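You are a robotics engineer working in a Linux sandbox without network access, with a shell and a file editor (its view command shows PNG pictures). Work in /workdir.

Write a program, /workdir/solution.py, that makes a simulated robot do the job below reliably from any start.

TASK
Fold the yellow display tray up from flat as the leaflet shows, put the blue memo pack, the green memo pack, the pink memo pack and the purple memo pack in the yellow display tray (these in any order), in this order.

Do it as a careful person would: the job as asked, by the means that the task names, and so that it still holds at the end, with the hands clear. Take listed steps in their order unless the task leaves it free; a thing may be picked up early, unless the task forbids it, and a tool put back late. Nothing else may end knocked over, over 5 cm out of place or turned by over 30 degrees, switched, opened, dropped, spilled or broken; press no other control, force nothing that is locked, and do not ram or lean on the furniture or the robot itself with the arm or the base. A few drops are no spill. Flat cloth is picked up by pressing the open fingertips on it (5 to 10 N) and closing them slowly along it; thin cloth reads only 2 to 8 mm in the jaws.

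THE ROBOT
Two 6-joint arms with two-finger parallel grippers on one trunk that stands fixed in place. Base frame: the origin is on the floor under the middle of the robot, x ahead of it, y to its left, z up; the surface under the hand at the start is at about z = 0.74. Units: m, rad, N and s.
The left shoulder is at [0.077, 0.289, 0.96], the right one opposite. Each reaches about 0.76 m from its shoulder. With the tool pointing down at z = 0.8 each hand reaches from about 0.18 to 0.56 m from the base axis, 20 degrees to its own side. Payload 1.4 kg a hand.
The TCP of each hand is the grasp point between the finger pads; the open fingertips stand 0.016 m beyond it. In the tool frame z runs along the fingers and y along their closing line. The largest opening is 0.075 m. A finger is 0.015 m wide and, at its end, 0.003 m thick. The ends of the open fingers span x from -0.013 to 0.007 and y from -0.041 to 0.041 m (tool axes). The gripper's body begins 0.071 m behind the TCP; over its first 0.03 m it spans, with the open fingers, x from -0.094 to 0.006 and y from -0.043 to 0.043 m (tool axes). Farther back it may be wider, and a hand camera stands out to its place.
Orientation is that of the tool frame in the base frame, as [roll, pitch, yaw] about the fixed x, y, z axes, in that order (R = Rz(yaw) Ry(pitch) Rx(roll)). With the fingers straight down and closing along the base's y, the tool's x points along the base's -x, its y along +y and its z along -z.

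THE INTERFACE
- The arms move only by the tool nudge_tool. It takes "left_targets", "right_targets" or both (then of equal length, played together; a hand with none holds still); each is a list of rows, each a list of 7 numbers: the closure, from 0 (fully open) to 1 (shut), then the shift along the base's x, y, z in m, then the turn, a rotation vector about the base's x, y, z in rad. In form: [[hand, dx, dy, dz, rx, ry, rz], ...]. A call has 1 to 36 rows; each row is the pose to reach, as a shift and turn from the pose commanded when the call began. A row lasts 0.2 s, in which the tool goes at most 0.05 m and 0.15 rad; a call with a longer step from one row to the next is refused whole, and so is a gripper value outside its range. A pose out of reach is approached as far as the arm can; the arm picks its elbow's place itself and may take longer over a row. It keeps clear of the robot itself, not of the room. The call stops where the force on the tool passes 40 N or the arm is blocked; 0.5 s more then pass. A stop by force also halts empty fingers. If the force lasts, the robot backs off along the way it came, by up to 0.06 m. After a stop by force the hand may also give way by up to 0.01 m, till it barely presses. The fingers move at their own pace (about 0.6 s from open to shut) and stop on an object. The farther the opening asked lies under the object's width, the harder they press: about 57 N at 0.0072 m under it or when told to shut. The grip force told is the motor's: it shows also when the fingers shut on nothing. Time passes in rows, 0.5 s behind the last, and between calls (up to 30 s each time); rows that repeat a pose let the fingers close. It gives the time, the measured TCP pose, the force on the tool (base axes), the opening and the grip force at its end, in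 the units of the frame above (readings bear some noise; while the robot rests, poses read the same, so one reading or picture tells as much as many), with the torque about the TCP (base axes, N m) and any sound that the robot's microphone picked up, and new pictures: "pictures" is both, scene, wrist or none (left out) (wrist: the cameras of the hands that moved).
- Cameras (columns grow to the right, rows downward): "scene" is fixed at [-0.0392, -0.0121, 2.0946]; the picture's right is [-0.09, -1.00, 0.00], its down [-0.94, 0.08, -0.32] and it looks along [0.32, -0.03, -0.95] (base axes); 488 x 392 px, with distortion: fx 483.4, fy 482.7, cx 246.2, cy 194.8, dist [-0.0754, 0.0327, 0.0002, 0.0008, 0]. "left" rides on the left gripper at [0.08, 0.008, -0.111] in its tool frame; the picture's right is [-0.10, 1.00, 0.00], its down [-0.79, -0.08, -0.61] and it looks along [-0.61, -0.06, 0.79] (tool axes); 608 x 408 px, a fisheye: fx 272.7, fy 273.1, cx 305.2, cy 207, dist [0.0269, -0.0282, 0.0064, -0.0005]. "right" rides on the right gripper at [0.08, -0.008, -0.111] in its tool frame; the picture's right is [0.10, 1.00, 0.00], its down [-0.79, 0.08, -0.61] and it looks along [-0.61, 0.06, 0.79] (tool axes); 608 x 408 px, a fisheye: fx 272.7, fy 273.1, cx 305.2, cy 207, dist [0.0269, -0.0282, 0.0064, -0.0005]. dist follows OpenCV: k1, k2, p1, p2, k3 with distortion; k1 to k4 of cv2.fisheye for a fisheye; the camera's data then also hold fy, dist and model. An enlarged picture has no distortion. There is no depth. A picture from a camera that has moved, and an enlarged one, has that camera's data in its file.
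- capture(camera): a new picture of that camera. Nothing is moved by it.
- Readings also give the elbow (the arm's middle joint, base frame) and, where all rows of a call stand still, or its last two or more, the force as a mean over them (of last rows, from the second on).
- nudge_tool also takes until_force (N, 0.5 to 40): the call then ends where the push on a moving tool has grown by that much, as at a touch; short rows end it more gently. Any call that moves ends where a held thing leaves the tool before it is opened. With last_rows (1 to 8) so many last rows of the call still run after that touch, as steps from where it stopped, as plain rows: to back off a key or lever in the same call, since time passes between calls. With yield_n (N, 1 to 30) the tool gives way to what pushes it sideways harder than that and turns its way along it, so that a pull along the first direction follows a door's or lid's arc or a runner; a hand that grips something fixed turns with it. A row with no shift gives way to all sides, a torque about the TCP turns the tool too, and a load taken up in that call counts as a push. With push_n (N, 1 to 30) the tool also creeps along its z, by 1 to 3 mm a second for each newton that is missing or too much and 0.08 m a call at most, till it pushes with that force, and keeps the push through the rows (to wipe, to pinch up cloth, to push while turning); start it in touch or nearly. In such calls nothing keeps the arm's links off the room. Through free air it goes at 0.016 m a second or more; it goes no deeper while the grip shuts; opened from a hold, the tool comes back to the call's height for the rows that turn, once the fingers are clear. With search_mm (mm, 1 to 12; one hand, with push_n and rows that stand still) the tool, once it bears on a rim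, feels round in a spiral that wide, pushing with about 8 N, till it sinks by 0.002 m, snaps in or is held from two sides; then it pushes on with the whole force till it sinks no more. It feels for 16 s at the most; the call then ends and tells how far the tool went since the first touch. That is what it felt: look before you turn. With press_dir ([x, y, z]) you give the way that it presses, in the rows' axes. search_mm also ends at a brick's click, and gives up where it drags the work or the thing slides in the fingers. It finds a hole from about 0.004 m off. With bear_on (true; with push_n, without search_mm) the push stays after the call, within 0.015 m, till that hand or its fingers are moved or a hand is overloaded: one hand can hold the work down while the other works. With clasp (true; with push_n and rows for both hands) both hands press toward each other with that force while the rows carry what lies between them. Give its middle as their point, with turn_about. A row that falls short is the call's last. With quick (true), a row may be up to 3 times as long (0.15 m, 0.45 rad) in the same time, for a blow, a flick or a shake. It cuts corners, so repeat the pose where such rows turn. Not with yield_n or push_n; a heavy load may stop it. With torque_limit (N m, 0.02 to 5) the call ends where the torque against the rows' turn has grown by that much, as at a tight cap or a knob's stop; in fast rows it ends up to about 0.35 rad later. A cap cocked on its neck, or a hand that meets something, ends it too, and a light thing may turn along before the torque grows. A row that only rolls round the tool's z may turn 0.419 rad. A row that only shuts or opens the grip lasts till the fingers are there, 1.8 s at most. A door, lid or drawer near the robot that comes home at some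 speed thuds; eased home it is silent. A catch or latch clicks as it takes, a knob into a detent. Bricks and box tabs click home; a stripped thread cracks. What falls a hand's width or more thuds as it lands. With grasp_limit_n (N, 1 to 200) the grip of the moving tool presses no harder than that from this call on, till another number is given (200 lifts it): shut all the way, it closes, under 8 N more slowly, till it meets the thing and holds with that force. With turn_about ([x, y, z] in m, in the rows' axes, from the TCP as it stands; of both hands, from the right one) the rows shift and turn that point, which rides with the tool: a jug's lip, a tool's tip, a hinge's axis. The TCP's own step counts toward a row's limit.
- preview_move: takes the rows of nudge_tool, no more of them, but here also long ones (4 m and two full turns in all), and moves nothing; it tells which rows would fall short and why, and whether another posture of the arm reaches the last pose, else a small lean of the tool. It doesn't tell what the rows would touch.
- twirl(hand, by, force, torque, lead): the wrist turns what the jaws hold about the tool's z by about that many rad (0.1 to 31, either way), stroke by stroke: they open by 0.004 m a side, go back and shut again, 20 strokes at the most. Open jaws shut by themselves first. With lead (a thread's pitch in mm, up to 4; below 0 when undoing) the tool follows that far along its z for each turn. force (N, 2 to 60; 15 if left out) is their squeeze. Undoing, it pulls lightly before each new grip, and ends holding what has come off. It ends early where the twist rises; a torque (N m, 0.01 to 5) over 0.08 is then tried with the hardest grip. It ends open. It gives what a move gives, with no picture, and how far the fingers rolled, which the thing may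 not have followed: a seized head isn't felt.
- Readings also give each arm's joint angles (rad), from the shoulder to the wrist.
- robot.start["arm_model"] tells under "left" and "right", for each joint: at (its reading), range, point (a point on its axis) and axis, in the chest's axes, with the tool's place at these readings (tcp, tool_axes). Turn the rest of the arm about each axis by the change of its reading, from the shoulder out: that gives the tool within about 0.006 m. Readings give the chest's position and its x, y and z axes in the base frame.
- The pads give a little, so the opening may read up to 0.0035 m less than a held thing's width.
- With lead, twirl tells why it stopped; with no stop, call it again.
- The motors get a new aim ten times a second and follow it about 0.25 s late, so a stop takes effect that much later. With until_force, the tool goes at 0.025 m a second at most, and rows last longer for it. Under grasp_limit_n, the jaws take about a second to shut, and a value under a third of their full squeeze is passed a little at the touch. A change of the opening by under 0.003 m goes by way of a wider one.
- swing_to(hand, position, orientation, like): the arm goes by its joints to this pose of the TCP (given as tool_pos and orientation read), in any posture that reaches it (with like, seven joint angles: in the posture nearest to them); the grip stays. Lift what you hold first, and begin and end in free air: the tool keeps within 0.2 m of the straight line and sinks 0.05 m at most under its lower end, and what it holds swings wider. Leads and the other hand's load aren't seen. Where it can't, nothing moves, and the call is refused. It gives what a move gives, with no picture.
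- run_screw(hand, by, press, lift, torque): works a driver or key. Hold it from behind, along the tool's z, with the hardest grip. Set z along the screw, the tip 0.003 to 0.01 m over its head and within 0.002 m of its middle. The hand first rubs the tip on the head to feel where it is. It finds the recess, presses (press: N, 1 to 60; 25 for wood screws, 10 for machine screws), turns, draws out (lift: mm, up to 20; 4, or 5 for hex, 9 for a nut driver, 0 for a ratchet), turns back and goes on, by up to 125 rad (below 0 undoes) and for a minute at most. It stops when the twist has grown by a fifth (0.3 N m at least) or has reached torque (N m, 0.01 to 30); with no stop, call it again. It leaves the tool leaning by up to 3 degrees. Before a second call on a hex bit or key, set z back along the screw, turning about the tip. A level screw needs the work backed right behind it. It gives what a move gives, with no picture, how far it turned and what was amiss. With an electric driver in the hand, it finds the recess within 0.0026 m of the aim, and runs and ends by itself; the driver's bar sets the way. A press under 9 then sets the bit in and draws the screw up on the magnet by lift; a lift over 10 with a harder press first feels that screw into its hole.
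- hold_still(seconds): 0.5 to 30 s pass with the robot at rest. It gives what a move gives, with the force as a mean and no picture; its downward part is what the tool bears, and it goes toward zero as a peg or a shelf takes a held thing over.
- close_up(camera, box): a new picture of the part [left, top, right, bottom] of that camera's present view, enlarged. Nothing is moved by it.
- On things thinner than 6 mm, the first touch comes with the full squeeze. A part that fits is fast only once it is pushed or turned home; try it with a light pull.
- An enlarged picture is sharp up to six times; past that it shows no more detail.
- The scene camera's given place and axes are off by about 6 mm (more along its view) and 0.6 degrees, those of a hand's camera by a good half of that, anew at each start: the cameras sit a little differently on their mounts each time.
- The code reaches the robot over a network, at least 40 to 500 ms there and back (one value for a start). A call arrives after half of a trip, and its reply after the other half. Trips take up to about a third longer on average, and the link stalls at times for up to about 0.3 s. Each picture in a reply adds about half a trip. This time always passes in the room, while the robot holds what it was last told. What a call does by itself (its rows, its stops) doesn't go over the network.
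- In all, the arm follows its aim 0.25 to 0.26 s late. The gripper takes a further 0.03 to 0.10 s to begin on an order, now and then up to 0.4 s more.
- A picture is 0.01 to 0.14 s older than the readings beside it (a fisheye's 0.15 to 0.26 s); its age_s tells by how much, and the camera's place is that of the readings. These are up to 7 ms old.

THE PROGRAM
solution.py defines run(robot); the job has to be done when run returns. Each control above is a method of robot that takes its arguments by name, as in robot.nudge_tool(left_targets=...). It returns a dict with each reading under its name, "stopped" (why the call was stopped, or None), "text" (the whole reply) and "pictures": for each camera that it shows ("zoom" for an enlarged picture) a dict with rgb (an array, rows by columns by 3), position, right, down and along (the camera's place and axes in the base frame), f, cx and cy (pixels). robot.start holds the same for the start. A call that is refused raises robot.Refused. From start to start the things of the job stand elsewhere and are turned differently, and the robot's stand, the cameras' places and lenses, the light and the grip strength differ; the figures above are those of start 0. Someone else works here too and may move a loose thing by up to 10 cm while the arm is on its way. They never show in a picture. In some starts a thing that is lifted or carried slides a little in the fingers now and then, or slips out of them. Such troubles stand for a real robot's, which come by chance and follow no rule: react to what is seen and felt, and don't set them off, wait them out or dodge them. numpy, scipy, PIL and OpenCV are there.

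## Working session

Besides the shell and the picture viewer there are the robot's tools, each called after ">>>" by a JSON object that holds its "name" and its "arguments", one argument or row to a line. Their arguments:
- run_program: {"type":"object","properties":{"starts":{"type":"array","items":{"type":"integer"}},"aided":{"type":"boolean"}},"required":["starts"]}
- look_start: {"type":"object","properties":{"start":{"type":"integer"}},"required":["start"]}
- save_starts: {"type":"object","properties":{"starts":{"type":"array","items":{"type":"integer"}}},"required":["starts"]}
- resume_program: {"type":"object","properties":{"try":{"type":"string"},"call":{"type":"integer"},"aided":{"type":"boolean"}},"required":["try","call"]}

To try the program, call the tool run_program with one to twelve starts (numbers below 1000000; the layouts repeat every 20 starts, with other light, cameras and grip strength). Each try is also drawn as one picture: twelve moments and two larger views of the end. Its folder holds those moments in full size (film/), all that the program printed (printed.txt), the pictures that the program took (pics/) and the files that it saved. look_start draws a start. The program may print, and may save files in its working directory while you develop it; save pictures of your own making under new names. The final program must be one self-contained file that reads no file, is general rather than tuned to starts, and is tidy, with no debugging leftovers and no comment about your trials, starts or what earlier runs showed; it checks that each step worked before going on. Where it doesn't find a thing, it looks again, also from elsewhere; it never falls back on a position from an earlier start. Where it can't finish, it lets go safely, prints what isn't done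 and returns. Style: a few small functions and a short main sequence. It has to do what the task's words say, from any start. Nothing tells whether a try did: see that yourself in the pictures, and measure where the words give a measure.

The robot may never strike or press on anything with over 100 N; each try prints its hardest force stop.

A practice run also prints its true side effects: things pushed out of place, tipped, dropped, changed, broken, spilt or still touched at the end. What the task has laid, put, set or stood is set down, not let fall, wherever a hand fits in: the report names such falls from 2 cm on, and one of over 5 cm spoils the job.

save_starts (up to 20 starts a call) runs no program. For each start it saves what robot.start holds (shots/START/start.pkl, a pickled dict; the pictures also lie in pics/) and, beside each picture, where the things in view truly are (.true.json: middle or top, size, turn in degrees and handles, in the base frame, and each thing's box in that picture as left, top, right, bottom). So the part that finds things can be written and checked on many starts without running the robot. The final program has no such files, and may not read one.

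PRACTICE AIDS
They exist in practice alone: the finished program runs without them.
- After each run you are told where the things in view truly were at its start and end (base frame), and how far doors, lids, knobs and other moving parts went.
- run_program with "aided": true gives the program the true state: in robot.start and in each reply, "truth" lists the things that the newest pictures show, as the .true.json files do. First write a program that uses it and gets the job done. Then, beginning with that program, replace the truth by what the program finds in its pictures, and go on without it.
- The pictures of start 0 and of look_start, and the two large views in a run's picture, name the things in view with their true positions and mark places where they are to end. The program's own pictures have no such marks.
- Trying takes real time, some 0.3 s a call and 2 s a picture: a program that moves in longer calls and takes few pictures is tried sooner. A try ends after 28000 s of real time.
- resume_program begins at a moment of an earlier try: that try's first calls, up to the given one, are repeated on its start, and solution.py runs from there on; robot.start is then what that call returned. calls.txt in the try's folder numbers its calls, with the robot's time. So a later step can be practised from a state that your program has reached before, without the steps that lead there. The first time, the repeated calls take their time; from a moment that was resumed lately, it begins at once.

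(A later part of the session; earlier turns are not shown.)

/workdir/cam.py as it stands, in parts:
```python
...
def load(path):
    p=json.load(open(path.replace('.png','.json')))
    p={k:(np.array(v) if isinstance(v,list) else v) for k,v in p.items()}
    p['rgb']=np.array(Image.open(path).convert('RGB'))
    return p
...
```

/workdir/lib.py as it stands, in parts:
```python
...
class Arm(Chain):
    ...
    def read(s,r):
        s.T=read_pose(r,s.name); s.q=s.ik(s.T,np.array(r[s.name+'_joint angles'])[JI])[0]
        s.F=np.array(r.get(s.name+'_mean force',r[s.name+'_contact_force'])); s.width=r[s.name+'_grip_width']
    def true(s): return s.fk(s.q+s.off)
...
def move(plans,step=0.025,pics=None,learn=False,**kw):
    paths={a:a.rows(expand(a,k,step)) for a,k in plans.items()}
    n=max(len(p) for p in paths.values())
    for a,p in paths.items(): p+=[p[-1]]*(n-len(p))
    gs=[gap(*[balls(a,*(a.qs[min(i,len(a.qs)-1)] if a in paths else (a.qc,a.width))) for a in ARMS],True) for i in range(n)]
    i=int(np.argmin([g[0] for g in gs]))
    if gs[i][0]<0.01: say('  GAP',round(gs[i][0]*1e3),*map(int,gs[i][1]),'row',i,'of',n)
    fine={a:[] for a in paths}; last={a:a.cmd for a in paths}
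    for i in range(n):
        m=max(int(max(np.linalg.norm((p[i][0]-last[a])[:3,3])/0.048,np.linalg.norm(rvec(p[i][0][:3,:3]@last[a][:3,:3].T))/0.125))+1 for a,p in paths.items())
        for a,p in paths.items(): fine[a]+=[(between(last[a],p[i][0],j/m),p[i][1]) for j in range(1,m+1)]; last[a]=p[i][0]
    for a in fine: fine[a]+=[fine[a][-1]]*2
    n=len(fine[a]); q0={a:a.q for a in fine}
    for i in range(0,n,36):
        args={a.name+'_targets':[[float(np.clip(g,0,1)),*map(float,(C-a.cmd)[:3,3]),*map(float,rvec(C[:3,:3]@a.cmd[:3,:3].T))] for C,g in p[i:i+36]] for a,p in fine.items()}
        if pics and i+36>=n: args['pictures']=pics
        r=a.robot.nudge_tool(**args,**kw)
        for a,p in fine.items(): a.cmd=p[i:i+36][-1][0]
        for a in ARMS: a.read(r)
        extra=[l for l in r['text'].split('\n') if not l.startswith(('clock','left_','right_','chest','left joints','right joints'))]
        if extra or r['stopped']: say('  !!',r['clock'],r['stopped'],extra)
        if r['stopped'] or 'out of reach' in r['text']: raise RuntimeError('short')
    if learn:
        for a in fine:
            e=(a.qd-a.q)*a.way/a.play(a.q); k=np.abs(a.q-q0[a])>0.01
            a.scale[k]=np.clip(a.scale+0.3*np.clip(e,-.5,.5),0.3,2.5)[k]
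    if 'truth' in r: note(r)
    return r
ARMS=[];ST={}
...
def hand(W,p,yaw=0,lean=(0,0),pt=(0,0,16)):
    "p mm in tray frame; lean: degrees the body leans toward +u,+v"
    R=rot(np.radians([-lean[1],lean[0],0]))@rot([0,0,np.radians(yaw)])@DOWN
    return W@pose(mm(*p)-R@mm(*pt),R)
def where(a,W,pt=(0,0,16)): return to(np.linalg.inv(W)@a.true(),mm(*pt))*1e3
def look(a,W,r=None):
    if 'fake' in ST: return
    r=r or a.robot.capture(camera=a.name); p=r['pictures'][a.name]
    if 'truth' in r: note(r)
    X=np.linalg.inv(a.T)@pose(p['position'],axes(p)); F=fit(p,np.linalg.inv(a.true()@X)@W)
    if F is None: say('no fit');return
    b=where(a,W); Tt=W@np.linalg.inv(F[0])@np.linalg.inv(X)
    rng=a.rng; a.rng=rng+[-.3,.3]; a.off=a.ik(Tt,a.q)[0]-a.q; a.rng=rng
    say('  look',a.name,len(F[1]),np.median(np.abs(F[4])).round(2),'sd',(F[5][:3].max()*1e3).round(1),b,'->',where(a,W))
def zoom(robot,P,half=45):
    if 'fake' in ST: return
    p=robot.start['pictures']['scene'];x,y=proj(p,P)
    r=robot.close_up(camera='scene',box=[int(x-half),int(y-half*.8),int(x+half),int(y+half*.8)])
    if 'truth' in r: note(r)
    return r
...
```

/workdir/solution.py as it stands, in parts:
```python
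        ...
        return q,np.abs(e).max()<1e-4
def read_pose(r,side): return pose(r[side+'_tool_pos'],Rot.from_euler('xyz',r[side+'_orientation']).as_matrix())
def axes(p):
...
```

View /workdir/v/a.png

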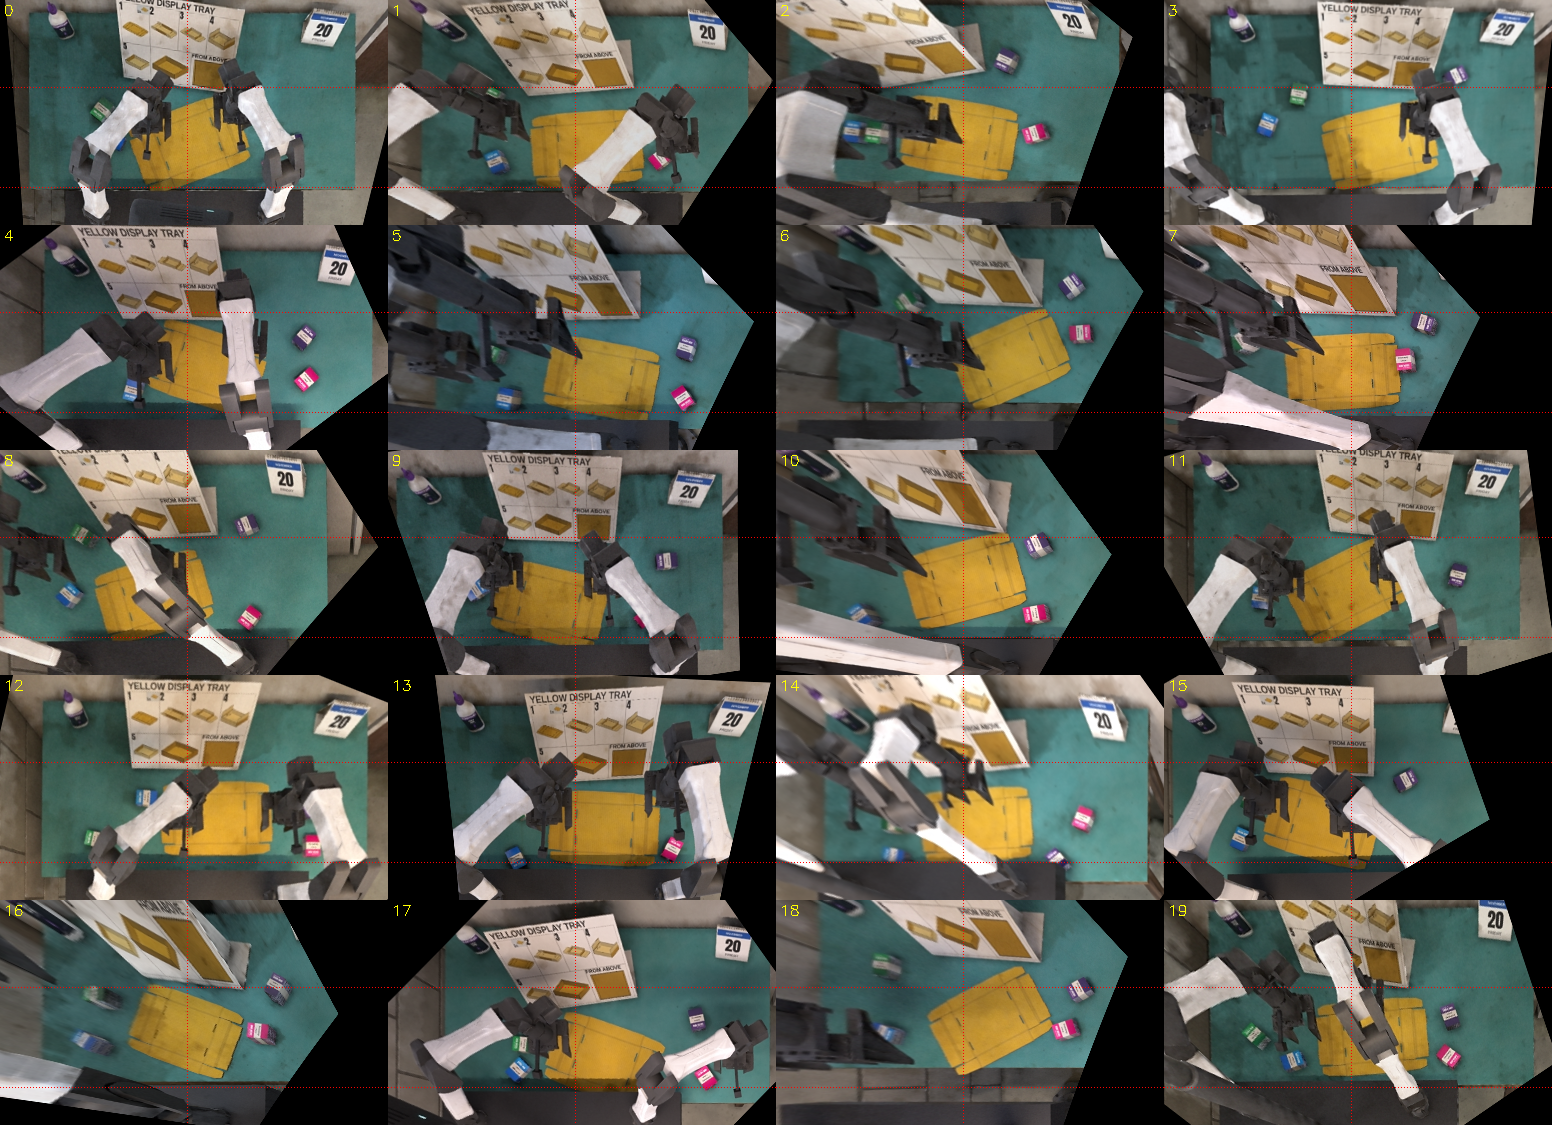

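```bash
cd /workdir && mkdir -p src old && cp lib.py exp*.py build.sh dry.py old/
cat > src/1_geom.py <<'E'
"""Folds the display tray up from its flat blank and puts the four memo packs in it.

Tray axes: u runs from the front wall to the back wall, v to the left, z up from the table.
Places on the tray are given in mm and degrees, everything else in m and rad.
"""
from collections import namedtuple

import cv2
import numpy as np
from scipy.ndimage import map_coordinates
from scipy.spatial.transform import Rotation

TABLE = 0.74
DOWN = np.diag([-1.0, 1.0, -1.0])
UP = np.array([0.0, 0.0, 1.0])
FRONT, BACK, RIGHT, LEFT = -1, 1, -1, 1


class Trouble(Exception):
    """A step did not go as planned."""


# ---------------------------------------------------------------- geometry

def mm(*values):
    return np.array(values, float) / 1000


def rot(vector):
    return cv2.Rodrigues(np.array(vector, float))[0]


def pose(position, axes=np.eye(3)):
    frame = np.eye(4)
    frame[:3, :3], frame[:3, 3] = axes, position
    return frame


def on_table(x, y, turn):
    return pose([x, y, TABLE], rot(UP * turn))


def about(point, vector):
    """The turn by a rotation vector about a point."""
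    axes = rot(vector)
    return pose(point - axes @ point, axes)


def apply(frame, points):
    return points @ frame[:3, :3].T + frame[:3, 3]


def change(a, b):
    """Shift and rotation vector that lead from frame a to frame b."""
    return np.r_[b[:3, 3] - a[:3, 3], Rotation.from_matrix(b[:3, :3] @ a[:3, :3].T).as_rotvec()]


def between(a, b, share):
    step = change(a, b) * share
    return pose(a[:3, 3] + step[:3], rot(step[3:]) @ a[:3, :3])


def strides(a, b, shift, turn):
    """How many steps of this size lie between two frames."""
    step = change(a, b)
    return max(np.linalg.norm(step[:3]) / shift, np.linalg.norm(step[3:]) / turn)


def unit(vectors):
    return vectors / (np.linalg.norm(vectors, axis=-1, keepdims=True) + 1e-12)


def cos_sin(degrees):
    return np.cos(np.radians(degrees)), np.sin(np.radians(degrees))


def square_axes(columns):
    left, _, right = np.linalg.svd(np.array(columns, float).T)
    return left @ right


E
cat > src/2_arm.py <<'E'
# ---------------------------------------------------------------- moving the soft arms

JOINTS = [0, 1, 3, 4, 5, 6]
STIFFNESS = np.array([80, 80, 80, 10, 10, 10.0])
DROOP = mm(0, -4, -3, 1, 0, 0)
WIDEST = 75
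TIP = 16

Key = namedtuple('Key', 'frame opening force')


class Arm:
    """One arm: its kinematics, its readings and what it was last told."""

    def __init__(self, robot, side):
        self.robot, self.side, self.name = robot, side, 'left' if side == LEFT else 'right'
        model, chest = robot.start['arm_model'][self.name], np.array(robot.start['chest position'])
        self.rest, self.limits = np.array(model['at'])[JOINTS], np.array(model['range'])[JOINTS]
        self.points, self.axes = np.array(model['point'])[JOINTS] + chest, unit(np.array(model['axis'])[JOINTS])
        self.tool = pose(model['tcp'] + chest, square_axes(model['tool_axes']))
        self.offset = np.zeros(6)        # true joint angles less the read ones
        self.mount = np.zeros(3)         # true place of the camera less the given one, in tool axes
        self.read(robot.start)
        self.restart(self.reading)

    def read(self, reply):
        axes = Rotation.from_euler('xyz', reply[self.name + '_orientation']).as_matrix()
        self.reading = pose(reply[self.name + '_tool_pos'], axes)
        self.joints = self.inverse(self.reading, np.array(reply[self.name + '_joint angles'])[JOINTS])[0]
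        self.width = reply[self.name + '_grip_width'] * 1000

    def restart(self, commanded):
        self.commanded, self.way = commanded, np.zeros(6)
        self.key = Key(self.frame(), self.width, np.zeros(3))

    def forward(self, joints):
        """Tool frame and Jacobian at these joint angles."""
        frame, points, axes = np.eye(4), [], []
        for point, axis, angle in zip(self.points, self.axes, joints - self.rest):
            points.append(apply(frame, point))
            axes.append(frame[:3, :3] @ axis)
            frame = frame @ about(point, axis * angle)
        frame = frame @ self.tool
        return frame, np.hstack([np.cross(axes, frame[:3, 3] - points), axes]).T

    def inverse(self, goal, joints):
        """Joint angles for a tool frame, and whether they reach it."""
        for _ in range(40):
            frame, jacobian = self.forward(joints)
            error = change(frame, goal)
            if np.abs(error).max() < 1e-5:
                return joints, True
            step = np.linalg.solve(jacobian.T @ jacobian + 1e-6 * np.eye(6), jacobian.T @ error)
            joints = np.clip(joints + step * min(1, 0.4 / np.abs(step).max()), *self.limits.T)
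        return joints, False

    def frame(self):
        """Where the tool truly is."""
        return self.forward(self.joints + self.offset)[0]

    def commands(self, keys):
        """Frames to command so that the tool, despite friction and softness, follows the keys."""
        joints = last = self.joints + self.offset
        for key in keys:
            joints = self.inverse(key.frame, joints)[0]
            frame, jacobian = self.forward(joints)
            moving = np.abs(joints - last) > 0.0015
            self.way, last = np.where(moving, np.sign(joints - last), self.way), np.where(moving, joints, last)
            stretch = np.linalg.norm((apply(frame, mm(-44, 0, -220)) - self.points[0])[:2])
            lead = self.way * mm(7, 2 + 62 * stretch, 17, 18, 21, 14) + DROOP + key.force @ jacobian[:3] / STIFFNESS
            yield self.forward(np.clip(joints - self.offset + lead, *(self.limits + [0.01, -0.01]).T))[0]

    def at(self, frame, place, yaw=0, lean=(0, 0), opening=0, force=(0, 0, 0), pad=0):
        """The key that puts the fingertips at a place in a frame.

        All is told as for the right hand and mirrored for the left one. lean tips the hand's body toward +u and
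        +v; pad (1 or -1) means the tip of the finger on that side of the tool's y instead of the middle.
        """
        flip = np.array([1, -self.side, 1])
        axes = rot(np.radians([self.side * lean[1], lean[0], 0])) @ rot(UP * np.radians(-self.side * yaw)) @ DOWN
        tool = pose(mm(*place) * flip - axes @ (mm(0, pad * opening / 2, TIP) * flip), axes)
        return Key(frame @ tool, opening, frame[:3, :3] @ (force * flip))


def fill_in(plans, step):
    """Short, equally many steps through the keys of each arm."""
    paths = {arm: [arm.key] for arm in plans}
    for keys in zip(*plans.values()):
        pairs = [(paths[arm][-1], key) for arm, key in zip(plans, keys)]
        count = 1 + int(max(max(strides(a.frame, b.frame, step / 1000, 0.09), np.linalg.norm(b.force - a.force) / 3,
                                abs(b.opening - a.opening) / 2 / step) for a, b in pairs))
        for path, (a, b) in zip(paths.values(), pairs):
            path += [Key(between(a.frame, b.frame, s), a.opening + (b.opening - a.opening) * s,
                         a.force + (b.force - a.force) * s) for s in np.arange(1, count + 1) / count]
    return {arm: path[1:] + path[-1:] * 2 for arm, path in paths.items()}


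def move(plans, step=25, squeeze=None):
    """Takes one or both arms through their keys, step mm a row; squeeze limits the grip's force."""
    paths = fill_in(plans, step)
    rows = {arm: [(arm.commanded, 0)] for arm in plans}
    for index, frames in enumerate(zip(*(arm.commands(path) for arm, path in paths.items()))):
        count = 1 + int(max(strides(rows[arm][-1][0], frame, 0.048, 0.125) for arm, frame in zip(plans, frames)))
        for arm, frame in zip(plans, frames):
            closure = np.clip(1 - paths[arm][index].opening / WIDEST, 0, 1)
            rows[arm] += [(between(rows[arm][-1][0], frame, s), closure) for s in np.arange(1, count + 1) / count]
    for first in range(1, len(rows[arm]), 36):
        send({arm: rows[arm][first:first + 36] for arm in plans}, squeeze)
    for arm in plans:
        arm.key = plans[arm][-1]


def send(rows, squeeze):
    call = {'grasp_limit_n': squeeze} if squeeze else {}
    for arm, part in rows.items():
        call[arm.name + '_targets'] = [np.r_[closure, change(arm.commanded, frame)].tolist() for frame, closure in part]
    reply = arm.robot.nudge_tool(**call)
    for arm, part in rows.items():
        arm.commanded = part[-1][0]
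        arm.read(reply)
    if reply['stopped'] or 'out of reach' in reply['text']:
        raise Trouble(reply['stopped'] or 'a pose was out of reach')


def grip(arm, opening, squeeze=200):
    """Opens or shuts the fingers where the hand is and tells the width between them."""
    arm.key = arm.key._replace(opening=opening)
    move({arm: [arm.key] * 5}, squeeze=squeeze)
    return arm.width


E
cat > src/3_tray.py <<'E'
# ---------------------------------------------------------------- pictures

class View:
    """A new picture from an arm's camera."""

    def __init__(self, arm):
        reply = arm.robot.capture(camera=arm.name)
        arm.read(reply)
        self.arm, self.joints, self.lens = arm, arm.joints, reply['pictures'][arm.name]
        given = pose(self.lens['position'], square_axes([self.lens[name] for name in ('right', 'down', 'along')]))
        self.in_tool = pose(arm.mount) @ np.linalg.inv(arm.reading) @ given
        self.rgb = np.asarray(self.lens['rgb'], np.float32)

    def camera(self, offset=None):
        return self.arm.forward(self.joints + (self.arm.offset if offset is None else offset))[0] @ self.in_tool

    def pixels(self, points, camera=None):
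        """Where points of the base frame appear through the fisheye lens."""
        local = apply(np.linalg.inv(self.camera() if camera is None else camera), points)
        angle = np.arctan2(np.linalg.norm(local[..., :2], axis=-1), local[..., 2])
        radius = angle * np.polyval(np.r_[self.lens['dist'][::-1], 1], np.minimum(angle, 1.6) ** 2)
        focal, middle = [self.lens['f'], self.lens['fy']], [self.lens['cx'], self.lens['cy']]
        return unit(local[..., :2]) * radius[..., None] * focal + middle

    def colours(self, pixels):
        """Red, green and blue at these pixels; black outside the picture."""
        return [map_coordinates(self.rgb[..., c], [pixels[..., 1], pixels[..., 0]], order=1) for c in range(3)]


def is_card(red, green, blue):
    return (red - blue > 0.35 * (red + blue + 20)) & (red > green) & (green > 0.55 * red)


def is_table(red, green, blue):
    return green - red > 0.08 * (green + red + 10)


# ---------------------------------------------------------------- the tray

THICK = 3
WALL_HINGE, WALL_EDGE, EAR_HINGE, END_HINGE = 99, 147.5, 115.5, 118

Panel = namedtuple('Panel', 'parent hinge axis outline')


def blank_panels():
    """The panels of the flat blank by name. Each outline ends where its hinge begins."""
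    def panel(parent, hinge, outline, signs):
        outline = np.c_[mm(*outline) * signs, np.full(len(outline), THICK / 2000)]
        hinge = np.r_[mm(*hinge) * signs, THICK / 2000]
        return Panel(parent, hinge, unit(np.cross(hinge, UP)), outline)

    def both_halves(half):
        return half + [(-u, v) for u, v in half[::-1]]

    wall = [(WALL_HINGE, EAR_HINGE), (WALL_EDGE, EAR_HINGE), (WALL_EDGE, -EAR_HINGE), (WALL_HINGE, -EAR_HINGE)]
    ear = [(145, EAR_HINGE), (140.6, 186.5), (130, 210.2), (106.7, 210.2), (102.7, 206.4), (102.7, EAR_HINGE)]
    inner = [(96.4, 174), (93.7, 219.6), (70, 219.6), (68, 223), (38, 223), (36, 219.6)]
    panels = {'floor': panel(None, (0, 0), both_halves([(WALL_HINGE, -END_HINGE), (WALL_HINGE, END_HINGE)]), 1)}
    for a in (-1, 1):
        panels['wall', a] = panel('floor', (WALL_HINGE, 0), wall, (a, 1))
        for b in (-1, 1):
            panels['ear', a, b] = panel(('wall', a), (0, EAR_HINGE), ear, (a, b))
        panels['outer', a] = panel('floor', (0, END_HINGE), both_halves([(101, END_HINGE), (101, 166)]), (1, a))
        panels['top', a] = panel(('outer', a), (0, 166), both_halves([(96.7, 166), (96.7, 174)]), (1, a))
        panels['inner', a] = panel(('top', a), (0, 174), both_halves(inner), (1, a))
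    return panels


def rim_points(panel):
    """Points round a panel's outline and the directions that point out of it."""
    corners, points, outward = panel.outline, [], []
    sense = np.sign(np.cross(corners, np.roll(corners, -1, 0))[:, 2].sum())
    for a, b in zip(corners, np.roll(corners, -1, 0)):
        count = max(1, int(np.linalg.norm(b - a) / 0.005))
        points += [a + (b - a) * s for s in (np.arange(count) + 0.5) / count]
        outward += [sense * unit(np.cross(b - a, UP))] * count
    return np.array(points), np.array(outward)


PANELS = blank_panels()
HINGES = list(PANELS)[1:]
RIM, RIM_OUT = (np.vstack(part) for part in zip(*map(rim_points, PANELS.values())))
RIM_PANEL = np.concatenate([[i] * len(rim_points(panel)[0]) for i, panel in enumerate(PANELS.values())])


def panel_frames(place, angles):
    """For each panel, the frame that takes it from the flat blank to where it is."""
    frames = {'floor': on_table(*place)}
    for name, angle in zip(HINGES, angles):
        panel = PANELS[name]
        frames[name] = frames[panel.parent] @ about(panel.hinge, panel.axis * np.radians(angle))
    return np.array(list(frames.values()))


def placed(frames, points):
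    return np.einsum('nij,nj->ni', frames[:, :3, :3], points) + frames[:, :3, 3]


def silhouette(view, frames):
    """The rim points that should stand out against the table: their panels, places, pixels and normals."""
    frames, camera = frames[RIM_PANEL], view.camera()
    facing = (unit(camera[:3, 3] - placed(frames, RIM)) * frames[:, :3, 2]).sum(1)
    points = RIM + np.outer(np.sign(facing), UP) * THICK / 2000
    pixels, out, along = (view.pixels(placed(frames, points + shift / 1000), camera)
                          for shift in (0, RIM_OUT, np.cross(UP, RIM_OUT)))
    normals = unit((along - pixels)[:, ::-1] * [1, -1])
    normals *= np.sign((normals * (out - pixels)).sum(1))[:, None]
    covered = np.zeros(view.rgb.shape[:2], np.uint8)
    for index in range(len(PANELS)):
        cv2.fillPoly(covered, [pixels[RIM_PANEL == index].round().astype(np.int32)], 1)
    free = map_coordinates(covered, (pixels + 3 * normals).T[::-1], order=0, cval=1) == 0
    free &= np.abs(facing) > 0.1
    return RIM_PANEL[free], points[free], pixels[free], normals[free]


def card_edges(view, pixels, normals, reach):
    """Looks along each normal for the step from card to table. Tells where it is found, and at which pixel."""
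    offsets = np.arange(-reach - 4, reach + 4.1, 0.5)
    colours = view.colours(pixels[:, None] + offsets[:, None] * normals[:, None])
    card, table, red = is_card(*colours), is_table(*colours), colours[0]
    drop = red[:, 6:-10] - red[:, 10:-6]
    score = np.where(card[:, 2:-14] & (table[:, 16:] | table[:, 12:-4]), drop / (red[:, 2:-14] + 20), 0)
    row, best = np.arange(len(pixels)), (score * (1 - 0.5 * np.abs(offsets[8:-8]) / reach)).argmax(1)
    best = best.clip(1, drop.shape[1] - 2)
    before, peak, after = (drop[row, best + k] for k in (-1, 0, 1))
    fine = np.clip(0.5 * (before - after) / (before - 2 * peak + after - 1e-6), -1, 1)
    return score[row, best] > 0.15, pixels + (offsets[8:-8][best] + fine / 2)[:, None] * normals


def robust_step(misfit, state, prior, spread, scale):
    """One Gauss-Newton step on misfit(state), deaf to outliers and held to the prior."""
    errors = misfit(state)
    slopes = np.array([(misfit(state + step) - errors) * 1000 for step in np.diag(spread) / 1000]).T
    step = np.zeros(len(state))
    for width in (4, 2, 1, 1, 1):
        weighted = slopes.T / (1 + ((errors + slopes @ step) / scale / width) ** 2) / (1 + scale) ** 2
        step = -np.linalg.solve(weighted @ slopes + np.eye(len(state)), weighted @ errors + (state - prior) / spread)
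    return state + step * spread


class Tray:
    """Where the tray lies (x, y, turn) and how far each hinge is folded, in degrees."""

    def __init__(self):
        self.place, self.angles = np.zeros(3), dict.fromkeys(HINGES, 0.0)

    def frame(self):
        return on_table(*self.place)

    def fit(self, views, reaches=(24, 16, 10, 6, 3, 3)):
        """Fits the tray's place, its angles and the arms' offsets to its outline in the views."""
        count = len(HINGES)
        prior = state = np.concatenate([self.place, list(self.angles.values())] + [v.arm.offset for v in views])
        spread = np.r_[0.006, 0.006, 0.03, [4 if abs(angle) > 3 else 0.2 for angle in self.angles.values()],
                       [0.01, 0.01, 0.01, 0.02, 0.02, 0.02] * len(views)]
        for reach in reaches:
            marks = []
            for view in views:
                panels, points, pixels, normals = silhouette(view, panel_frames(self.place, self.angles.values()))
                found, edges = card_edges(view, pixels, normals, reach)
                marks.append((view, panels[found], points[found], edges[found], normals[found]))

            def misfit(state):
                frames, offsets = panel_frames(state[:3], state[3:3 + count]), state[3 + count:].reshape(-1, 6)
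                return np.concatenate([
                    ((view.pixels(placed(frames[panels], points), view.camera(offset)) - edges) * normals).sum(1)
                    for (view, panels, points, edges, normals), offset in zip(marks, offsets)])

            state = robust_step(misfit, state, prior, spread, reach / 6)
            self.place, self.angles = state[:3], dict(zip(HINGES, state[3:3 + count]))
            for view, offset in zip(views, state[3 + count:].reshape(-1, 6)):
                view.arm.offset = offset
        return misfit(state)


E
cat > dev.py <<'E'
# ---- development only
import pickle, traceback
np.set_printoptions(precision=1,suppress=True,linewidth=220)
LOG=open('log.txt','w'); ST={'ang':{},'packs':{},'views':[]}; ARMS=[]
def say(*a): print(*a,file=LOG,flush=True)
SG={'front':-1,'back':1,'right':-1,'left':1}
def hname(n):
    w=n.split()
    if w[-1]=='ear': return ('ear',SG[w[1]],SG[w[0]])
    if len(w)==2: return ('wall',SG[w[0]])
    return ('top' if w[2]=='top' else w[1],SG[w[0]])
def short(k): return {'wall':lambda:'fb'[k[1]>0]+'w','ear':lambda:'rl'[k[2]>0]+'fb'[k[1]>0]+'e'}.get(k[0],lambda:'rl'[k[1]>0]+k[0][0].upper())()
def angs(d): return ' '.join(f'{short(k)}={d[k]:.0f}' for k in HINGES if k in d and abs(d[k])>1.5)
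def note(r):
    ST['r']=r
    if 'truth' not in r: return
    num=0;T={t['name'][20:]:t for t in r['truth'] if 'tray' in t['name']}
    for t in r['truth']:
        if 'pack' in t['name']: ST['packs'][t['name'].split()[0]]=t
    for n,t in T.items():
        if 'now' in t: ST['ang'][hname(n)]=t['now']
    if '' in T:
        c=T[''];ST['c']=c; ST['place']=np.r_[c['centre'][:2],np.radians((c['yaw']+180)%180-90)]
def tstat(): return f"T{(ST['place']*[1e3,1e3,57.3]).round()} z{ST['c']['centre'][2]*1e3-741:.0f} t{ST['c']['tilt']} {angs(ST['ang'])}" if 'c' in ST else ''
def balls(a,q,width):
    T=np.eye(4);P=[];A=[]
    for p,ax,an in zip(a.points,a.axes,q-a.rest): P.append(apply(T,p));A.append(T[:3,:3]@ax);T=T@about(p,ax*an)
    T=T@a.tool; w=width/2
    B=[(0,s*(w+3),8,7) for s in(1,-1)]+[(-14,s*(w+4),-16,17) for s in(1,-1)]+[(x,s*(w+8),-52,18) for s in(1,-1) for x in(-8,-44,-80)]
    B+=[(x,y,-80,17) for x in(-6,-44,-82) for y in(-32,0,32)]+[(-82,0,-102,18)]+[(-44,0,z,31) for z in(-105,-135,-165,-185)]
    B+=[(x,0,-125,10) for x in(5,30,55)]+[(92,0,-126,27)]
    B=np.array(B,float)/1e3; C=list(apply(T,B[:,:3])); r=list(B[:,3])
    w0=apply(T,mm(-44,0,-168)); out=A[4]*np.sign(A[4]@(P[4]-w0))
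    C+=[w0+out*0.066,(P[3]+w0)/2+out*0.04,P[3]+A[3]*0.015,P[3]-A[3]*0.015]; r+=[0.036,0.033,0.036,0.036]
    d=P[3]-P[2]; up=unit(np.cross(d,A[3])); e=P[2]+up*0.058+d*0.057
    for f in np.linspace(0,0.85,6): C.append(e+(P[3]-e)*f); r.append(0.038)
    for f in np.linspace(0,1,6): C.append(P[1]+(P[2]-P[1])*f); r.append(0.042)
    return np.array(C),np.array(r)
def gap(a,b):
    D=np.linalg.norm(a[0][:,None]-b[0][None],axis=2)-a[1][:,None]-b[1][None]
    return round(D.min()*1e3),tuple(map(int,np.unravel_index(D.argmin(),D.shape)))
class Spy:
    def __init__(s,robot): s.robot=robot; s.start=robot.start; s.Refused=robot.Refused; s.n=0; note(s.start)
    def __getattr__(s,name):
        def call(**kw):
            r=getattr(s.robot,name)(**kw); s.n+=1; ST['n']=s.n; note(r)
            extra=[l for l in r['text'].split('\n') if l and not l.startswith(('clock','left_','right_','chest','left joints','right joints','stops so far'))]
            if extra and name not in('capture','close_up'): say('  !!',s.n,name,extra)
            return r
        return call
_init=Arm.__init__
def init(s,*a): _init(s,*a); ARMS.append(s)
Arm.__init__=init
_move=move
def move(plans,*a,**kw):
    paths=fill_in(plans,25); q={m:m.joints for m in ARMS}; w={m:m.width for m in ARMS}; worst=(999,); lim=(9,)
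    for i in range(len(next(iter(paths.values())))):
        for m,p in paths.items():
            q[m],ok=m.inverse(p[i].frame,q[m]); w[m]=p[i].opening; d=np.minimum(q[m]-m.limits[:,0],m.limits[:,1]-q[m]); lim=min(lim,(float(d.min().round(2)) if ok else -1,m.name,int(d.argmin())+1,i))
        worst=min(worst,gap(*[balls(m,q[m],w[m]) for m in ARMS])+(i,))
    who=[f.name+':'+str(f.lineno) for f in traceback.extract_stack()[:-1] if f.name not in('grip',)][-1]
    if worst[0]<15: say('  GAP',who,worst)
    if lim[0]<0.08: say('  LIMIT',who,lim)
    ST['plan']=q
    try: _move(plans,*a,**kw)
    finally:
        W=on_table(*ST['tray'].place) if 'tray' in ST else np.eye(4); r=ST['r']
        say(ST.get('n'),who,*[f"{m.name[0].upper()}{(apply(np.linalg.inv(W)@m.frame(),mm(0,0,16))*1e3).round()} e{(change(plans[m][-1].frame,m.frame())[:3]*1e3@W[:3,:3]).round()} F{(np.array(r[m.name+'_contact_force'])@W[:3,:3]).round()} w{m.width:.1f}" for m in plans],tstat())
_vinit=View.__init__
def vinit(s,arm):
    _vinit(s,arm); s.n=ST['n']; t=ST.get('tray')
    ST['views'].append(dict(n=s.n,name=arm.name,reply={k:v for k,v in ST['r'].items() if k!='pictures'},lens={k:v for k,v in s.lens.items() if k!='rgb'},offset=arm.offset.copy(),mount=arm.mount.copy(),tplace=ST.get('place'),tang=dict(ST['ang']),place=t and t.place.copy(),ang=t and dict(t.angles),who=[f.name for f in traceback.extract_stack()[-5:-1]],png=cv2.imencode('.png',np.asarray(s.lens['rgb']))[1]))
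View.__init__=vinit
_tinit=Tray.__init__
def tinit(s,*a): _tinit(s,*a); ST['tray']=s
Tray.__init__=tinit
_fit=Tray.fit
def fit(s,views,*a,**kw):
    if 'fake' in ST: return np.zeros(200)
    rel=lambda:apply(np.linalg.inv(s.frame())@views[0].arm.frame(),mm(0,0,16))*1e3
    b=rel(); e=_fit(s,views,*a,**kw)
    say('   fit',[v.n for v in views],views[0].arm.name[0],len(e),(np.abs(e)<1).sum(),'d',rel()-b,(s.place*[1e3,1e3,57.3]).round(),angs(s.angles),'off',np.degrees(views[0].arm.offset))
    return e
Tray.fit=fit
def zoom(robot,P,half=55):
    if 'fake' in ST: return
    p=robot.start['pictures']['scene']; c=(P-p['position'])@np.array([p['right'],p['down'],p['along']]).T; x,y=c[:2]/c[2]*p['f']+[p['cx'],p['cy']]
    robot.close_up(camera='scene',box=[int(x-half),int(y-half*.8),int(x+half),int(y+half*.8)])
def devrun(f):
    def run(robot):
        try: f(Spy(robot))
        except Exception: say(traceback.format_exc()); print('EXC')
        finally:
            if 'fake' not in ST: pickle.dump(({k:v for k,v in robot.start.items() if k!='pictures'},ST['views']),open('views.pkl','wb'))
    return run
E
cat > build.sh <<'E'
if [ "$1" = final ]; then cat src/*.py > solution.py; else (cat src/*.py dev.py exp.py; echo 'run=devrun(run)') > solution.py; fi
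E
cat > dry.py <<'E'
import sys,json,pickle,os
src=open('solution.py').read(); os.chdir('v'); exec(compile(src,'solution.py','exec')); os.chdir('..')
n=int(sys.argv[1])%20
class Fake:
    Refused=KeyError
    def __init__(s):
        s.start=pickle.load(open(f'shots/{n}/start.pkl','rb')); s.start['truth']=json.load(open(f'shots/{n}/pics/000_scene.true.json'))['things']; s.r=dict(s.start,text='clock',stopped=None); del s.r['truth']
    def nudge_tool(s,**kw):
        for a in ARMS:
            if a.name+'_targets' not in kw: continue
            q=ST['plan'][a];T=a.forward(q)[0]; s.r[a.name+'_tool_pos']=T[:3,3]; s.r[a.name+'_orientation']=Rotation.from_matrix(T[:3,:3]).as_euler('xyz'); s.r[a.name+'_joint angles']=np.insert(q,2,0); s.r[a.name+'_grip_width']=0.075*(1-kw[a.name+'_targets'][-1][0])
        return s.r
    def hold_still(s,**kw): return s.r
    def capture(s,**kw): return s.r
def expect(*a): pass
ST['fake']=1
if len(sys.argv)>2: ST['goal']=np.array(eval(sys.argv[2]))
run(Fake())
T=open('v/log.txt').read()
print('\n'.join(l for l in T.split('\n') if 'GAP' in l or 'LIMIT' in l) or 'dry ok'); print(T[T.find('Traceback'):] if 'Traceback' in T else '')
E
cat > src/5_fold.py <<'E'
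# ---------------------------------------------------------------- folding

def expect(condition, complaint):
    if not condition:
        raise Trouble(complaint)


def look(arm, tray):
    tray.fit([View(arm)])


def aside(arm, tray):
    """The key from which a hand overlooks its half of the tray, clear of the other hand."""
    return arm.at(tray.frame(), (-20, -170, 170), 60, (-5, -5), WIDEST)


def rise(arm, height=130):
    """The key straight above the hand."""
    frame = arm.key.frame
    return arm.key._replace(frame=pose(UP * max(0, TABLE + height / 1000 - frame[2, 3])) @ frame, force=np.zeros(3))


def slide_blank(arms, tray, place):
    """Presses on the blank with both hands and slides it to a place."""
    def keys(arm, place, height, press=0):
        return arm.at(on_table(*place), (-20, -100, height), 60, (-10, -15), 0, (0, 0, -press))

    move({arm: [keys(arm, tray.place, 40)] for arm in arms})
    tray.fit([View(arm) for arm in arms])
    way = np.linspace(tray.place, place, 5)
    move({arm: [keys(arm, way[0], 3)] + [keys(arm, at, 3, 7) for at in way] + [keys(arm, place, 3), keys(arm, place, 40)]
          for arm in arms}, 8)
    tray.place = np.array(place)
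    tray.fit([View(arm) for arm in arms])


def hold_floor(arm, tray):
    """Presses the tray's floor on the table."""
    def key(height, press=0):
        return arm.at(tray.frame(), (0, -65, height), 90, (0, -25), 0, (0, 0, -press))

    move({arm: [key(110), key(40)]})
    look(arm, tray)
    move({arm: [key(3), key(3, 18)]}, 10)


def lift_wall(arm, tray, wall):
    """Pinches a flat ear across its width and turns it, and the wall with it, off the table."""
    def key(angle, height=0, opening=45, press=0):
        frame = tray.frame() @ about(PANELS['wall', wall].hinge, PANELS['wall', wall].axis * np.radians(angle))
        return arm.at(frame, (wall * 123, -183, height), 90, (0, 0), opening, (0, 0, -press))

    top = 45 if wall == FRONT else 65
    move({arm: [key(0, 100), key(0, 35)]})
    look(arm, tray)
    move({arm: [key(0, 12)]}, 10)
    look(arm, tray)
    move({arm: [key(0, 1), key(0, press=8)]}, 5)
    expect(33 < grip(arm, 0, 30) < 41, 'the ear is not between the fingers')
    move({arm: [key(angle, opening=0) for angle in np.linspace(0, top, 10)]}, 8)
    expect(arm.width > 30, 'the ear slipped')
    grip(arm, 50)
    move({arm: [key(top - 5, 15, 50), key(20, 50, 50)]}, 12)
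    tray.angles['wall', wall] = 0.55 * (top - 12)


def bend_wall(arm, tray, wall):
    """Pushes a lifted wall far over, so that it springs back to upright."""
    def key(u, z, lean, push=(0, 0)):
        return arm.at(tray.frame(), (wall * u, -60, z), 90, (wall * lean, -20), 40, (wall * push[0], 0, push[1]), -wall)

    def on_arc(angle, push):
        cos, sin = cos_sin(angle)
        radius = np.interp(angle, [20, 70], [42, 36])
        return key(WALL_HINGE + radius * cos, 1.5 + radius * sin, np.interp(angle, [50, 150], [slope, 8]),
                   (-push * sin, push * cos))

    slope = 25 if wall == FRONT else 8
    move({arm: [key(158, 60, slope), key(158, 35, slope)]}, 15)
    look(arm, tray)
    move({arm: [key(156, 6, slope), key(143, 6, slope)] + [on_arc(angle, min(4, angle / 12)) for angle in range(20, 141, 15)]
          + [on_arc(150, 10)] * 5}, 7)
    move({arm: [on_arc(150, 0), on_arc(125, 0), key(90, 65, 8), key(90, 100, 0)]}, 10)
    tray.angles['wall', wall] = 85
    for end in (RIGHT, LEFT):
        tray.angles['ear', wall, end] = -18


def fold_ear(arm, tray, wall):
    """Sweeps an ear round its upright hinge and far over."""
    def key(angle, height=24, push=0):
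        cos, sin = cos_sin(angle)
        place = (wall * (WALL_HINGE - 55 * sin + 7 * cos), -EAR_HINGE - 55 * cos - 7 * sin, height)
        yaw = np.clip(wall * (90 - angle), -55, 90)
        return arm.at(tray.frame(), place, yaw, (0, -8), 0, (-wall * push * cos, push * sin, 0))

    start = tray.angles['ear', wall, arm.side] - 22
    move({arm: [key(start, 100), key(start, 70)]})
    look(arm, tray)
    move({arm: [key(angle) for angle in np.linspace(start, 150, 12)] + [key(152, push=2)] * 5}, 12)
    move({arm: [key(125), key(110, 100)]}, 15)
    tray.angles['ear', wall, arm.side] = 82


def roll_end(arm, helper, tray):
    """Raises an end flap, rolls it over the ears and squeezes it till its tabs are in their slots."""
    def hold(height, opening=0, press=0, tilt=0):
        frame = tray.frame() @ about(mm(WALL_HINGE, helper.side * 150, 0), np.radians(tilt) * np.array([arm.side * 0.35, 1, 0]))
        return helper.at(frame, (-WALL_HINGE - 1, -55, height), 90, (0, -20), opening, (0, 0, -press))

    def key(inward, z, lean, opening=0, push=(0, 0)):
        return arm.at(tray.frame(), (-10, inward - END_HINGE, z), 0, (0, -lean), opening, (0, *push), 1)

    def raised(angle):
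        cos, sin = cos_sin(angle)
        return key(-84 * cos - 4 * sin, 84 * sin, 40 - angle / 6, 0, (2 * sin, 2 * cos))

    def rolled(angle, lean, opening):
        cos, sin = cos_sin(angle)
        return key(angle / 25 + 33 * sin - 3 * cos, 56 - angle / 30 + 33 * cos, lean, opening, (4 * cos, -4 * sin))

    move({helper: [hold(120, 40), hold(65, 40)], arm: [key(-118, 110, 30), key(-118, 35, 40)]})
    tray.fit([View(arm), View(helper)])
    move({helper: [hold(22, 40)], arm: [key(-118, 5, 40)]}, 10)
    expect(grip(helper, 0) > 0.5, 'the wall is not between the fingers')
    move({helper: [hold(22, tilt=8)]}, 6)
    snap(arm)
    move({arm: [key(-90, 5, 40), raised(12)]}, 6)
    snap(arm)
    move({helper: [hold(22), hold(22, press=12)], arm: [raised(17), raised(20)]}, 6)
    snap(arm)
    for part in ((35, 50), (65, 80, 90)):
        move({arm: [raised(angle) for angle in part]}, 8)
        snap(arm)
    for part in (((25, 25, 0), (50, 25, 20)), ((70, 25, 65), (90, 20, 60)), ((105, 15, 52), (120, 10, 42)), ((135, 5, 34), (150, 0, 26))):
        move({arm: [rolled(*k) for k in part]}, 6)
        snap(arm)
    move({arm: [key(10, 16, 0, 12)]}, 4)
    snap(arm)
    grip(arm, 0, 25)
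    snap(arm)
    grip(arm, 40)
    move({helper: [hold(22)]})
    grip(helper, 40)
    move({arm: [rise(arm)], helper: [rise(helper)]})
    for name in ('outer', 'top', 'inner'):
        tray.angles[name, arm.side] = 90


E
cat > exp.py <<'E'
def snap(arm): View(arm)
def run(robot):
    L,R=arms=Arm(robot,LEFT),Arm(robot,RIGHT); tray=Tray(); tray.place=ST['place']
    def survey(*arms):
        move({a:[rise(a),aside(a,tray)] for a in arms}); tray.fit([View(a) for a in arms]); zoom(robot,tray.frame()[:3,3],90)
    survey(L,R)
    slide_blank(arms,tray,ST.get('goal',(0.38,0.05,0)))
    survey(L,R)
    hold_floor(L,tray)
    for wall in(FRONT,BACK):
        lift_wall(R,tray,wall); bend_wall(R,tray,wall); survey(R)
    for wall in(FRONT,BACK): fold_ear(R,tray,wall)
    survey(L,R)
    roll_end(R,L,tray)
    survey(L,R)
E
sh build.sh; python3 dry.py 16;  python3 dry.py 16 '(0.32,0,0)'
```

```text
  GAP bend_wall:469 (6, (16, 9), 11)
  GAP bend_wall:471 (6, (16, 9), 0)
  LIMIT bend_wall:467 (-1, 'right', 4, 5)
  GAP bend_wall:469 (6, (18, 6), 11)
  LIMIT bend_wall:469 (-1, 'right', 3, 1)
  GAP bend_wall:471 (6, (18, 6), 0)
  GAP fold_ear:488 (2, (9, 6), 32)
  GAP fold_ear:489 (2, (16, 18), 0)

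  GAP bend_wall:469 (6, (16, 9), 11)
  GAP bend_wall:471 (6, (16, 9), 0)
  GAP bend_wall:469 (6, (18, 6), 11)
  GAP bend_wall:471 (6, (18, 6), 0)
  GAP fold_ear:488 (2, (9, 6), 32)
  GAP fold_ear:489 (2, (16, 18), 0)
```

```bash
cd /workdir && sed -i 's/(0, -65, height), 90/(0, -85, height), 90/; s/(wall \* u, -60, z), 90, (wall \* lean, -20)/(wall * u, -65, z), 90, (wall * lean, -25)/; s/slope = 25 if wall == FRONT else 8/slope = 25 if wall == FRONT else 3/' src/5_fold.py; sed -i 's/(0.38,0.05,0)/(0.37,0.04,0)/' exp.py; sh build.sh; python3 dry.py 16;  python3 dry.py 16 '(0.40,0,0)'; cat > show.sh <<'E'
D=$(ls -d runs/* | tail -1); cat $D/log.txt
E
cat > pics.py <<'E'
"pics.py run cols scale n..  : montage of logged wrist views by call number"
import sys,pickle,glob,cv2,numpy as np
from PIL import Image
d=sorted(glob.glob('runs/'+(sys.argv[1] if sys.argv[1]!='-' else '')+'*'))[-1]; st,V=pickle.load(open(d+'/views.pkl','rb')); cols=int(sys.argv[2]); s=float(sys.argv[3]); T=[]
for a in sys.argv[4:]:
    lo,hi=(a.split('-')*2)[:2]
    for v in V:
        if int(lo)<=v['n']<=int(hi):
            im=cv2.resize(cv2.imdecode(v['png'],1),None,fx=s,fy=s,interpolation=cv2.INTER_AREA); cv2.putText(im,f"{v['n']}{v['name'][0]}",(2,14),0,0.5,(255,60,60),1); T.append(im)
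T+=[T[0]*0]*(-len(T)%cols)
Image.fromarray(np.vstack([np.hstack(T[i:i+cols]) for i in range(0,len(T),cols)])).save('v/a.png')
E
```

```text
dry ok

dry ok
```

>>> {"name": "run_program", "arguments": {
  "starts": [16],
  "aided": true
}}

```text
start 16: the program ran to its end; ended at 5 s after 2 calls; force stops 0; side effects: none; picture: runs/019_start16/film.png
truly, at the start (base frame, m): yellow display tray middle [0.447, 0.046, 0.741], turned -110.0 degrees; blue memo pack middle [0.389, 0.402, 0.754], turned 148.0 degrees; yellow display tray inside top [0.451, 0.045, 0.743], turned -110.0 degrees; green memo pack middle [0.572, 0.364, 0.754], turned 176.0 degrees; pink memo pack middle [0.42, -0.288, 0.754], turned 175.0 degrees; purple memo pack middle [0.597, -0.352, 0.754], turned 61.0 degrees; yellow display tray left front ear middle [0.387, 0.238, 0.741], turned to 0.0 degrees (shut 90.0, open 0.0); yellow display tray front wall middle [0.331, 0.088, 0.741], turned to 0.0 degrees (shut 90.0, open 0.0); yellow display tray right front ear middle [0.278, -0.063, 0.741], turned to 0.0 degrees (shut 90.0, open 0.0); yellow display tray right inner wall middle [0.38, -0.139, 0.741], turned to 0.0 degrees (shut 90.0, open 0.0); yellow display tray right wall top middle [0.389, -0.113, 0.741], turned to 0.0 degrees (shut 90.0, open 0.0); yellow display tray right outer wall middle [0.398, -0.088, 0.741], turned to 0.0 degrees (shut 90.0, open 0.0); yellow display tray left outer wall middle [0.495, 0.181, 0.741], turned to 0.0 degrees (shut 90.0, open 0.0); yellow display tray left wall top middle [0.505, 0.206, 0.741], turned to 0.0 degrees (shut 90.0, open 0.0); yellow display tray left inner wall middle [0.514, 0.232, 0.741], turned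 to 0.0 degrees (shut 90.0, open 0.0); yellow display tray right back ear middle [0.507, -0.145, 0.741], turned to 0.0 degrees (shut 90.0, open 0.0)
truly, at the end (base frame, m): yellow display tray middle [0.447, 0.046, 0.741], turned -110.0 degrees; blue memo pack middle [0.389, 0.402, 0.754], turned 148.0 degrees; yellow display tray inside top [0.451, 0.045, 0.743], turned -110.0 degrees; green memo pack middle [0.572, 0.364, 0.754], turned 176.0 degrees; pink memo pack middle [0.42, -0.288, 0.754], turned 175.0 degrees; purple memo pack middle [0.597, -0.352, 0.754], turned 61.0 degrees; yellow display tray left wall top middle [0.505, 0.206, 0.741], turned to 0.0 degrees (shut 90.0, open 0.0); yellow display tray right wall top middle [0.389, -0.113, 0.741], turned to 0.0 degrees (shut 90.0, open 0.0); yellow display tray left inner wall middle [0.514, 0.232, 0.741], turned to 0.0 degrees (shut 90.0, open 0.0); yellow display tray right outer wall middle [0.398, -0.088, 0.741], turned to 0.0 degrees (shut 90.0, open 0.0); yellow display tray left outer wall middle [0.495, 0.181, 0.741], turned to 0.0 degrees (shut 90.0, open 0.0); yellow display tray right inner wall middle [0.38, -0.139, 0.741], turned to 0.0 degrees (shut 90.0, open 0.0); yellow display tray right front ear middle [0.278, -0.063, 0.741], turned to 0.0 degrees (shut 90.0, open 0.0); yellow display tray left front ear middle [0.387, 0.238, 0.741], turned to 0.0 degrees (shut 90.0, open 0.0); yellow display tray left back ear middle [0.616, 0.155, 0.741], turned to 0.0 degrees (shut 90.0, open 0.0); yellow display tray right back ear middle [0.507, -0.145, 0.741], turned to 0.0 degrees (shut 90.0, open 0.0)
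truly, parts that move: yellow display tray left front ear turns from 90 (shut) to 0 (open) degrees: 0 at the start, 0 to 0 on the way, 0 at the end; yellow display tray front wall turns from 90 (shut) to 0 (open) degrees: 0 at the start, 0 to 0 on the way, 0 at the end; yellow display tray right front ear turns from 90 (shut) to 0 (open) degrees: 0 at the start, 0 to 0 on the way, 0 at the end; yellow display tray right inner wall turns from 90 (shut) to 0 (open) degrees: 0 at the start, 0 to 0 on the way, 0 at the end; yellow display tray right wall top turns from 90 (shut) to 0 (open) degrees: 0 at the start, 0 to 0 on the way, 0 at the end; yellow display tray right outer wall turns from 90 (shut) to 0 (open) degrees: 0 at the start, 0 to 0 on the way, 0 at the end; yellow display tray left outer wall turns from 90 (shut) to 0 (open) degrees: 0 at the start, 0 to 0 on the way, 0 at the end; yellow display tray left wall top turns from 90 (shut) to 0 (open) degrees: 0 at the start, 0 to 0 on the way, 0 at the end
EXC
```

```bash
cd /workdir && sh show.sh
```

```text
1 survey:637 L[-21. 171. 170.] e[-1.  1. -0.] F[-6. -1.  0.] w75.0 R[ -20. -169.  171.] e[0. 1. 1.] F[1. 0. 2.] w75.0 T[447.  46. -20.] z0 t0 
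Traceback (most recent call last):
  File "solution.py", line 628, in run
    try: f(Spy(robot))
         ~^^^^^^^^^^^^
  File "solution.py", line 638, in run
    survey(L,R)
    ~~~~~~^^^^^
  File "solution.py", line 637, in survey
    move({a:[rise(a),aside(a,tray)] for a in arms}); tray.fit([View(a) for a in arms]); zoom(robot,tray.frame()[:3,3],90)
                                                               ~~~~^^^
  File "solution.py", line 608, in vinit
    _vinit(s,arm); s.n=ST['n']; t=ST.get('tray')
    ~~~~~~^^^^^^^
  File "solution.py", line 220, in __init__
    arm.read(reply)
    ~~~~~~~~^^^^^^^
  File "solution.py", line 108, in read
    axes = Rotation.from_euler('xyz', reply[self.name + '_orientation']).as_matrix()
                                      ~~~~~^^^^^^^^^^^^^^^^^^^^^^^^^^^^
KeyError: 'left_orientation'
```

```bash
cd /workdir && python3 - <<'E'
import re
def sub(f,a,b):
    s=open(f).read(); assert a in s,(f,a); open(f,'w').write(s.replace(a,b))
sub('src/3_tray.py','''        reply = arm.robot.capture(camera=arm.name)
        arm.read(reply)
        self.arm, self.joints, self.lens = arm, arm.joints, reply['pictures'][arm.name]
        given = pose(self.lens['position'], square_axes([self.lens[name] for name in ('right', 'down', 'along')]))
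        self.in_tool = pose(arm.mount) @ np.linalg.inv(arm.reading) @ given
''','''        self.arm, self.lens = arm, arm.robot.capture(camera=arm.name)['pictures'][arm.name]
        arm.joints = arm.inverse(camera_frame(self.lens) @ np.linalg.inv(arm.camera), arm.joints)[0]
        self.joints, self.in_tool = arm.joints, pose(arm.mount) @ arm.camera
''')
sub('src/2_arm.py','''        self.restart(self.reading)
''','''        self.restart(self.reading)
        self.camera = np.linalg.inv(self.reading) @ camera_frame(robot.start['pictures'][self.name])
''')
open('src/1_geom.py','a').write('''def camera_frame(picture):
    return pose(picture['position'], square_axes([picture[name] for name in ('right', 'down', 'along')]))


''')
E
cat > ed.py <<'E'
def sub(f,a,b):
    s=open(f).read(); assert s.count(a)==1,(f,a,s.count(a)); open(f,'w').write(s.replace(a,b))
def func(f,name,new):
    "replace top-level def/class"
    import re
    s=open(f).read(); m=re.search(r'^(def|class) '+name+r'\b.*?(?=^\S|\Z)',s,re.S|re.M); assert m,name
    open(f,'w').write(s[:m.start()]+(new.strip('\n')+'\n\n\n' if new.strip() else '')+s[m.end():])
E
sh build.sh; python3 dry.py 16; cat shots/0/pics/000_left.json
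```

```text
dry ok

{"position": [0.2394, 0.1085, 1.0587], "right": [0.1081, 0.9941, -0.0066], "down": [0.7751, -0.0801, 0.6268], "along": [0.6225, -0.0729, -0.7791], "f": 272.7, "cx": 305.2, "cy": 207.0, "fy": 273.1, "dist": [0.0269, -0.0282, 0.0064, -0.0005], "model": "fisheye", "age_s": 0.202}
```

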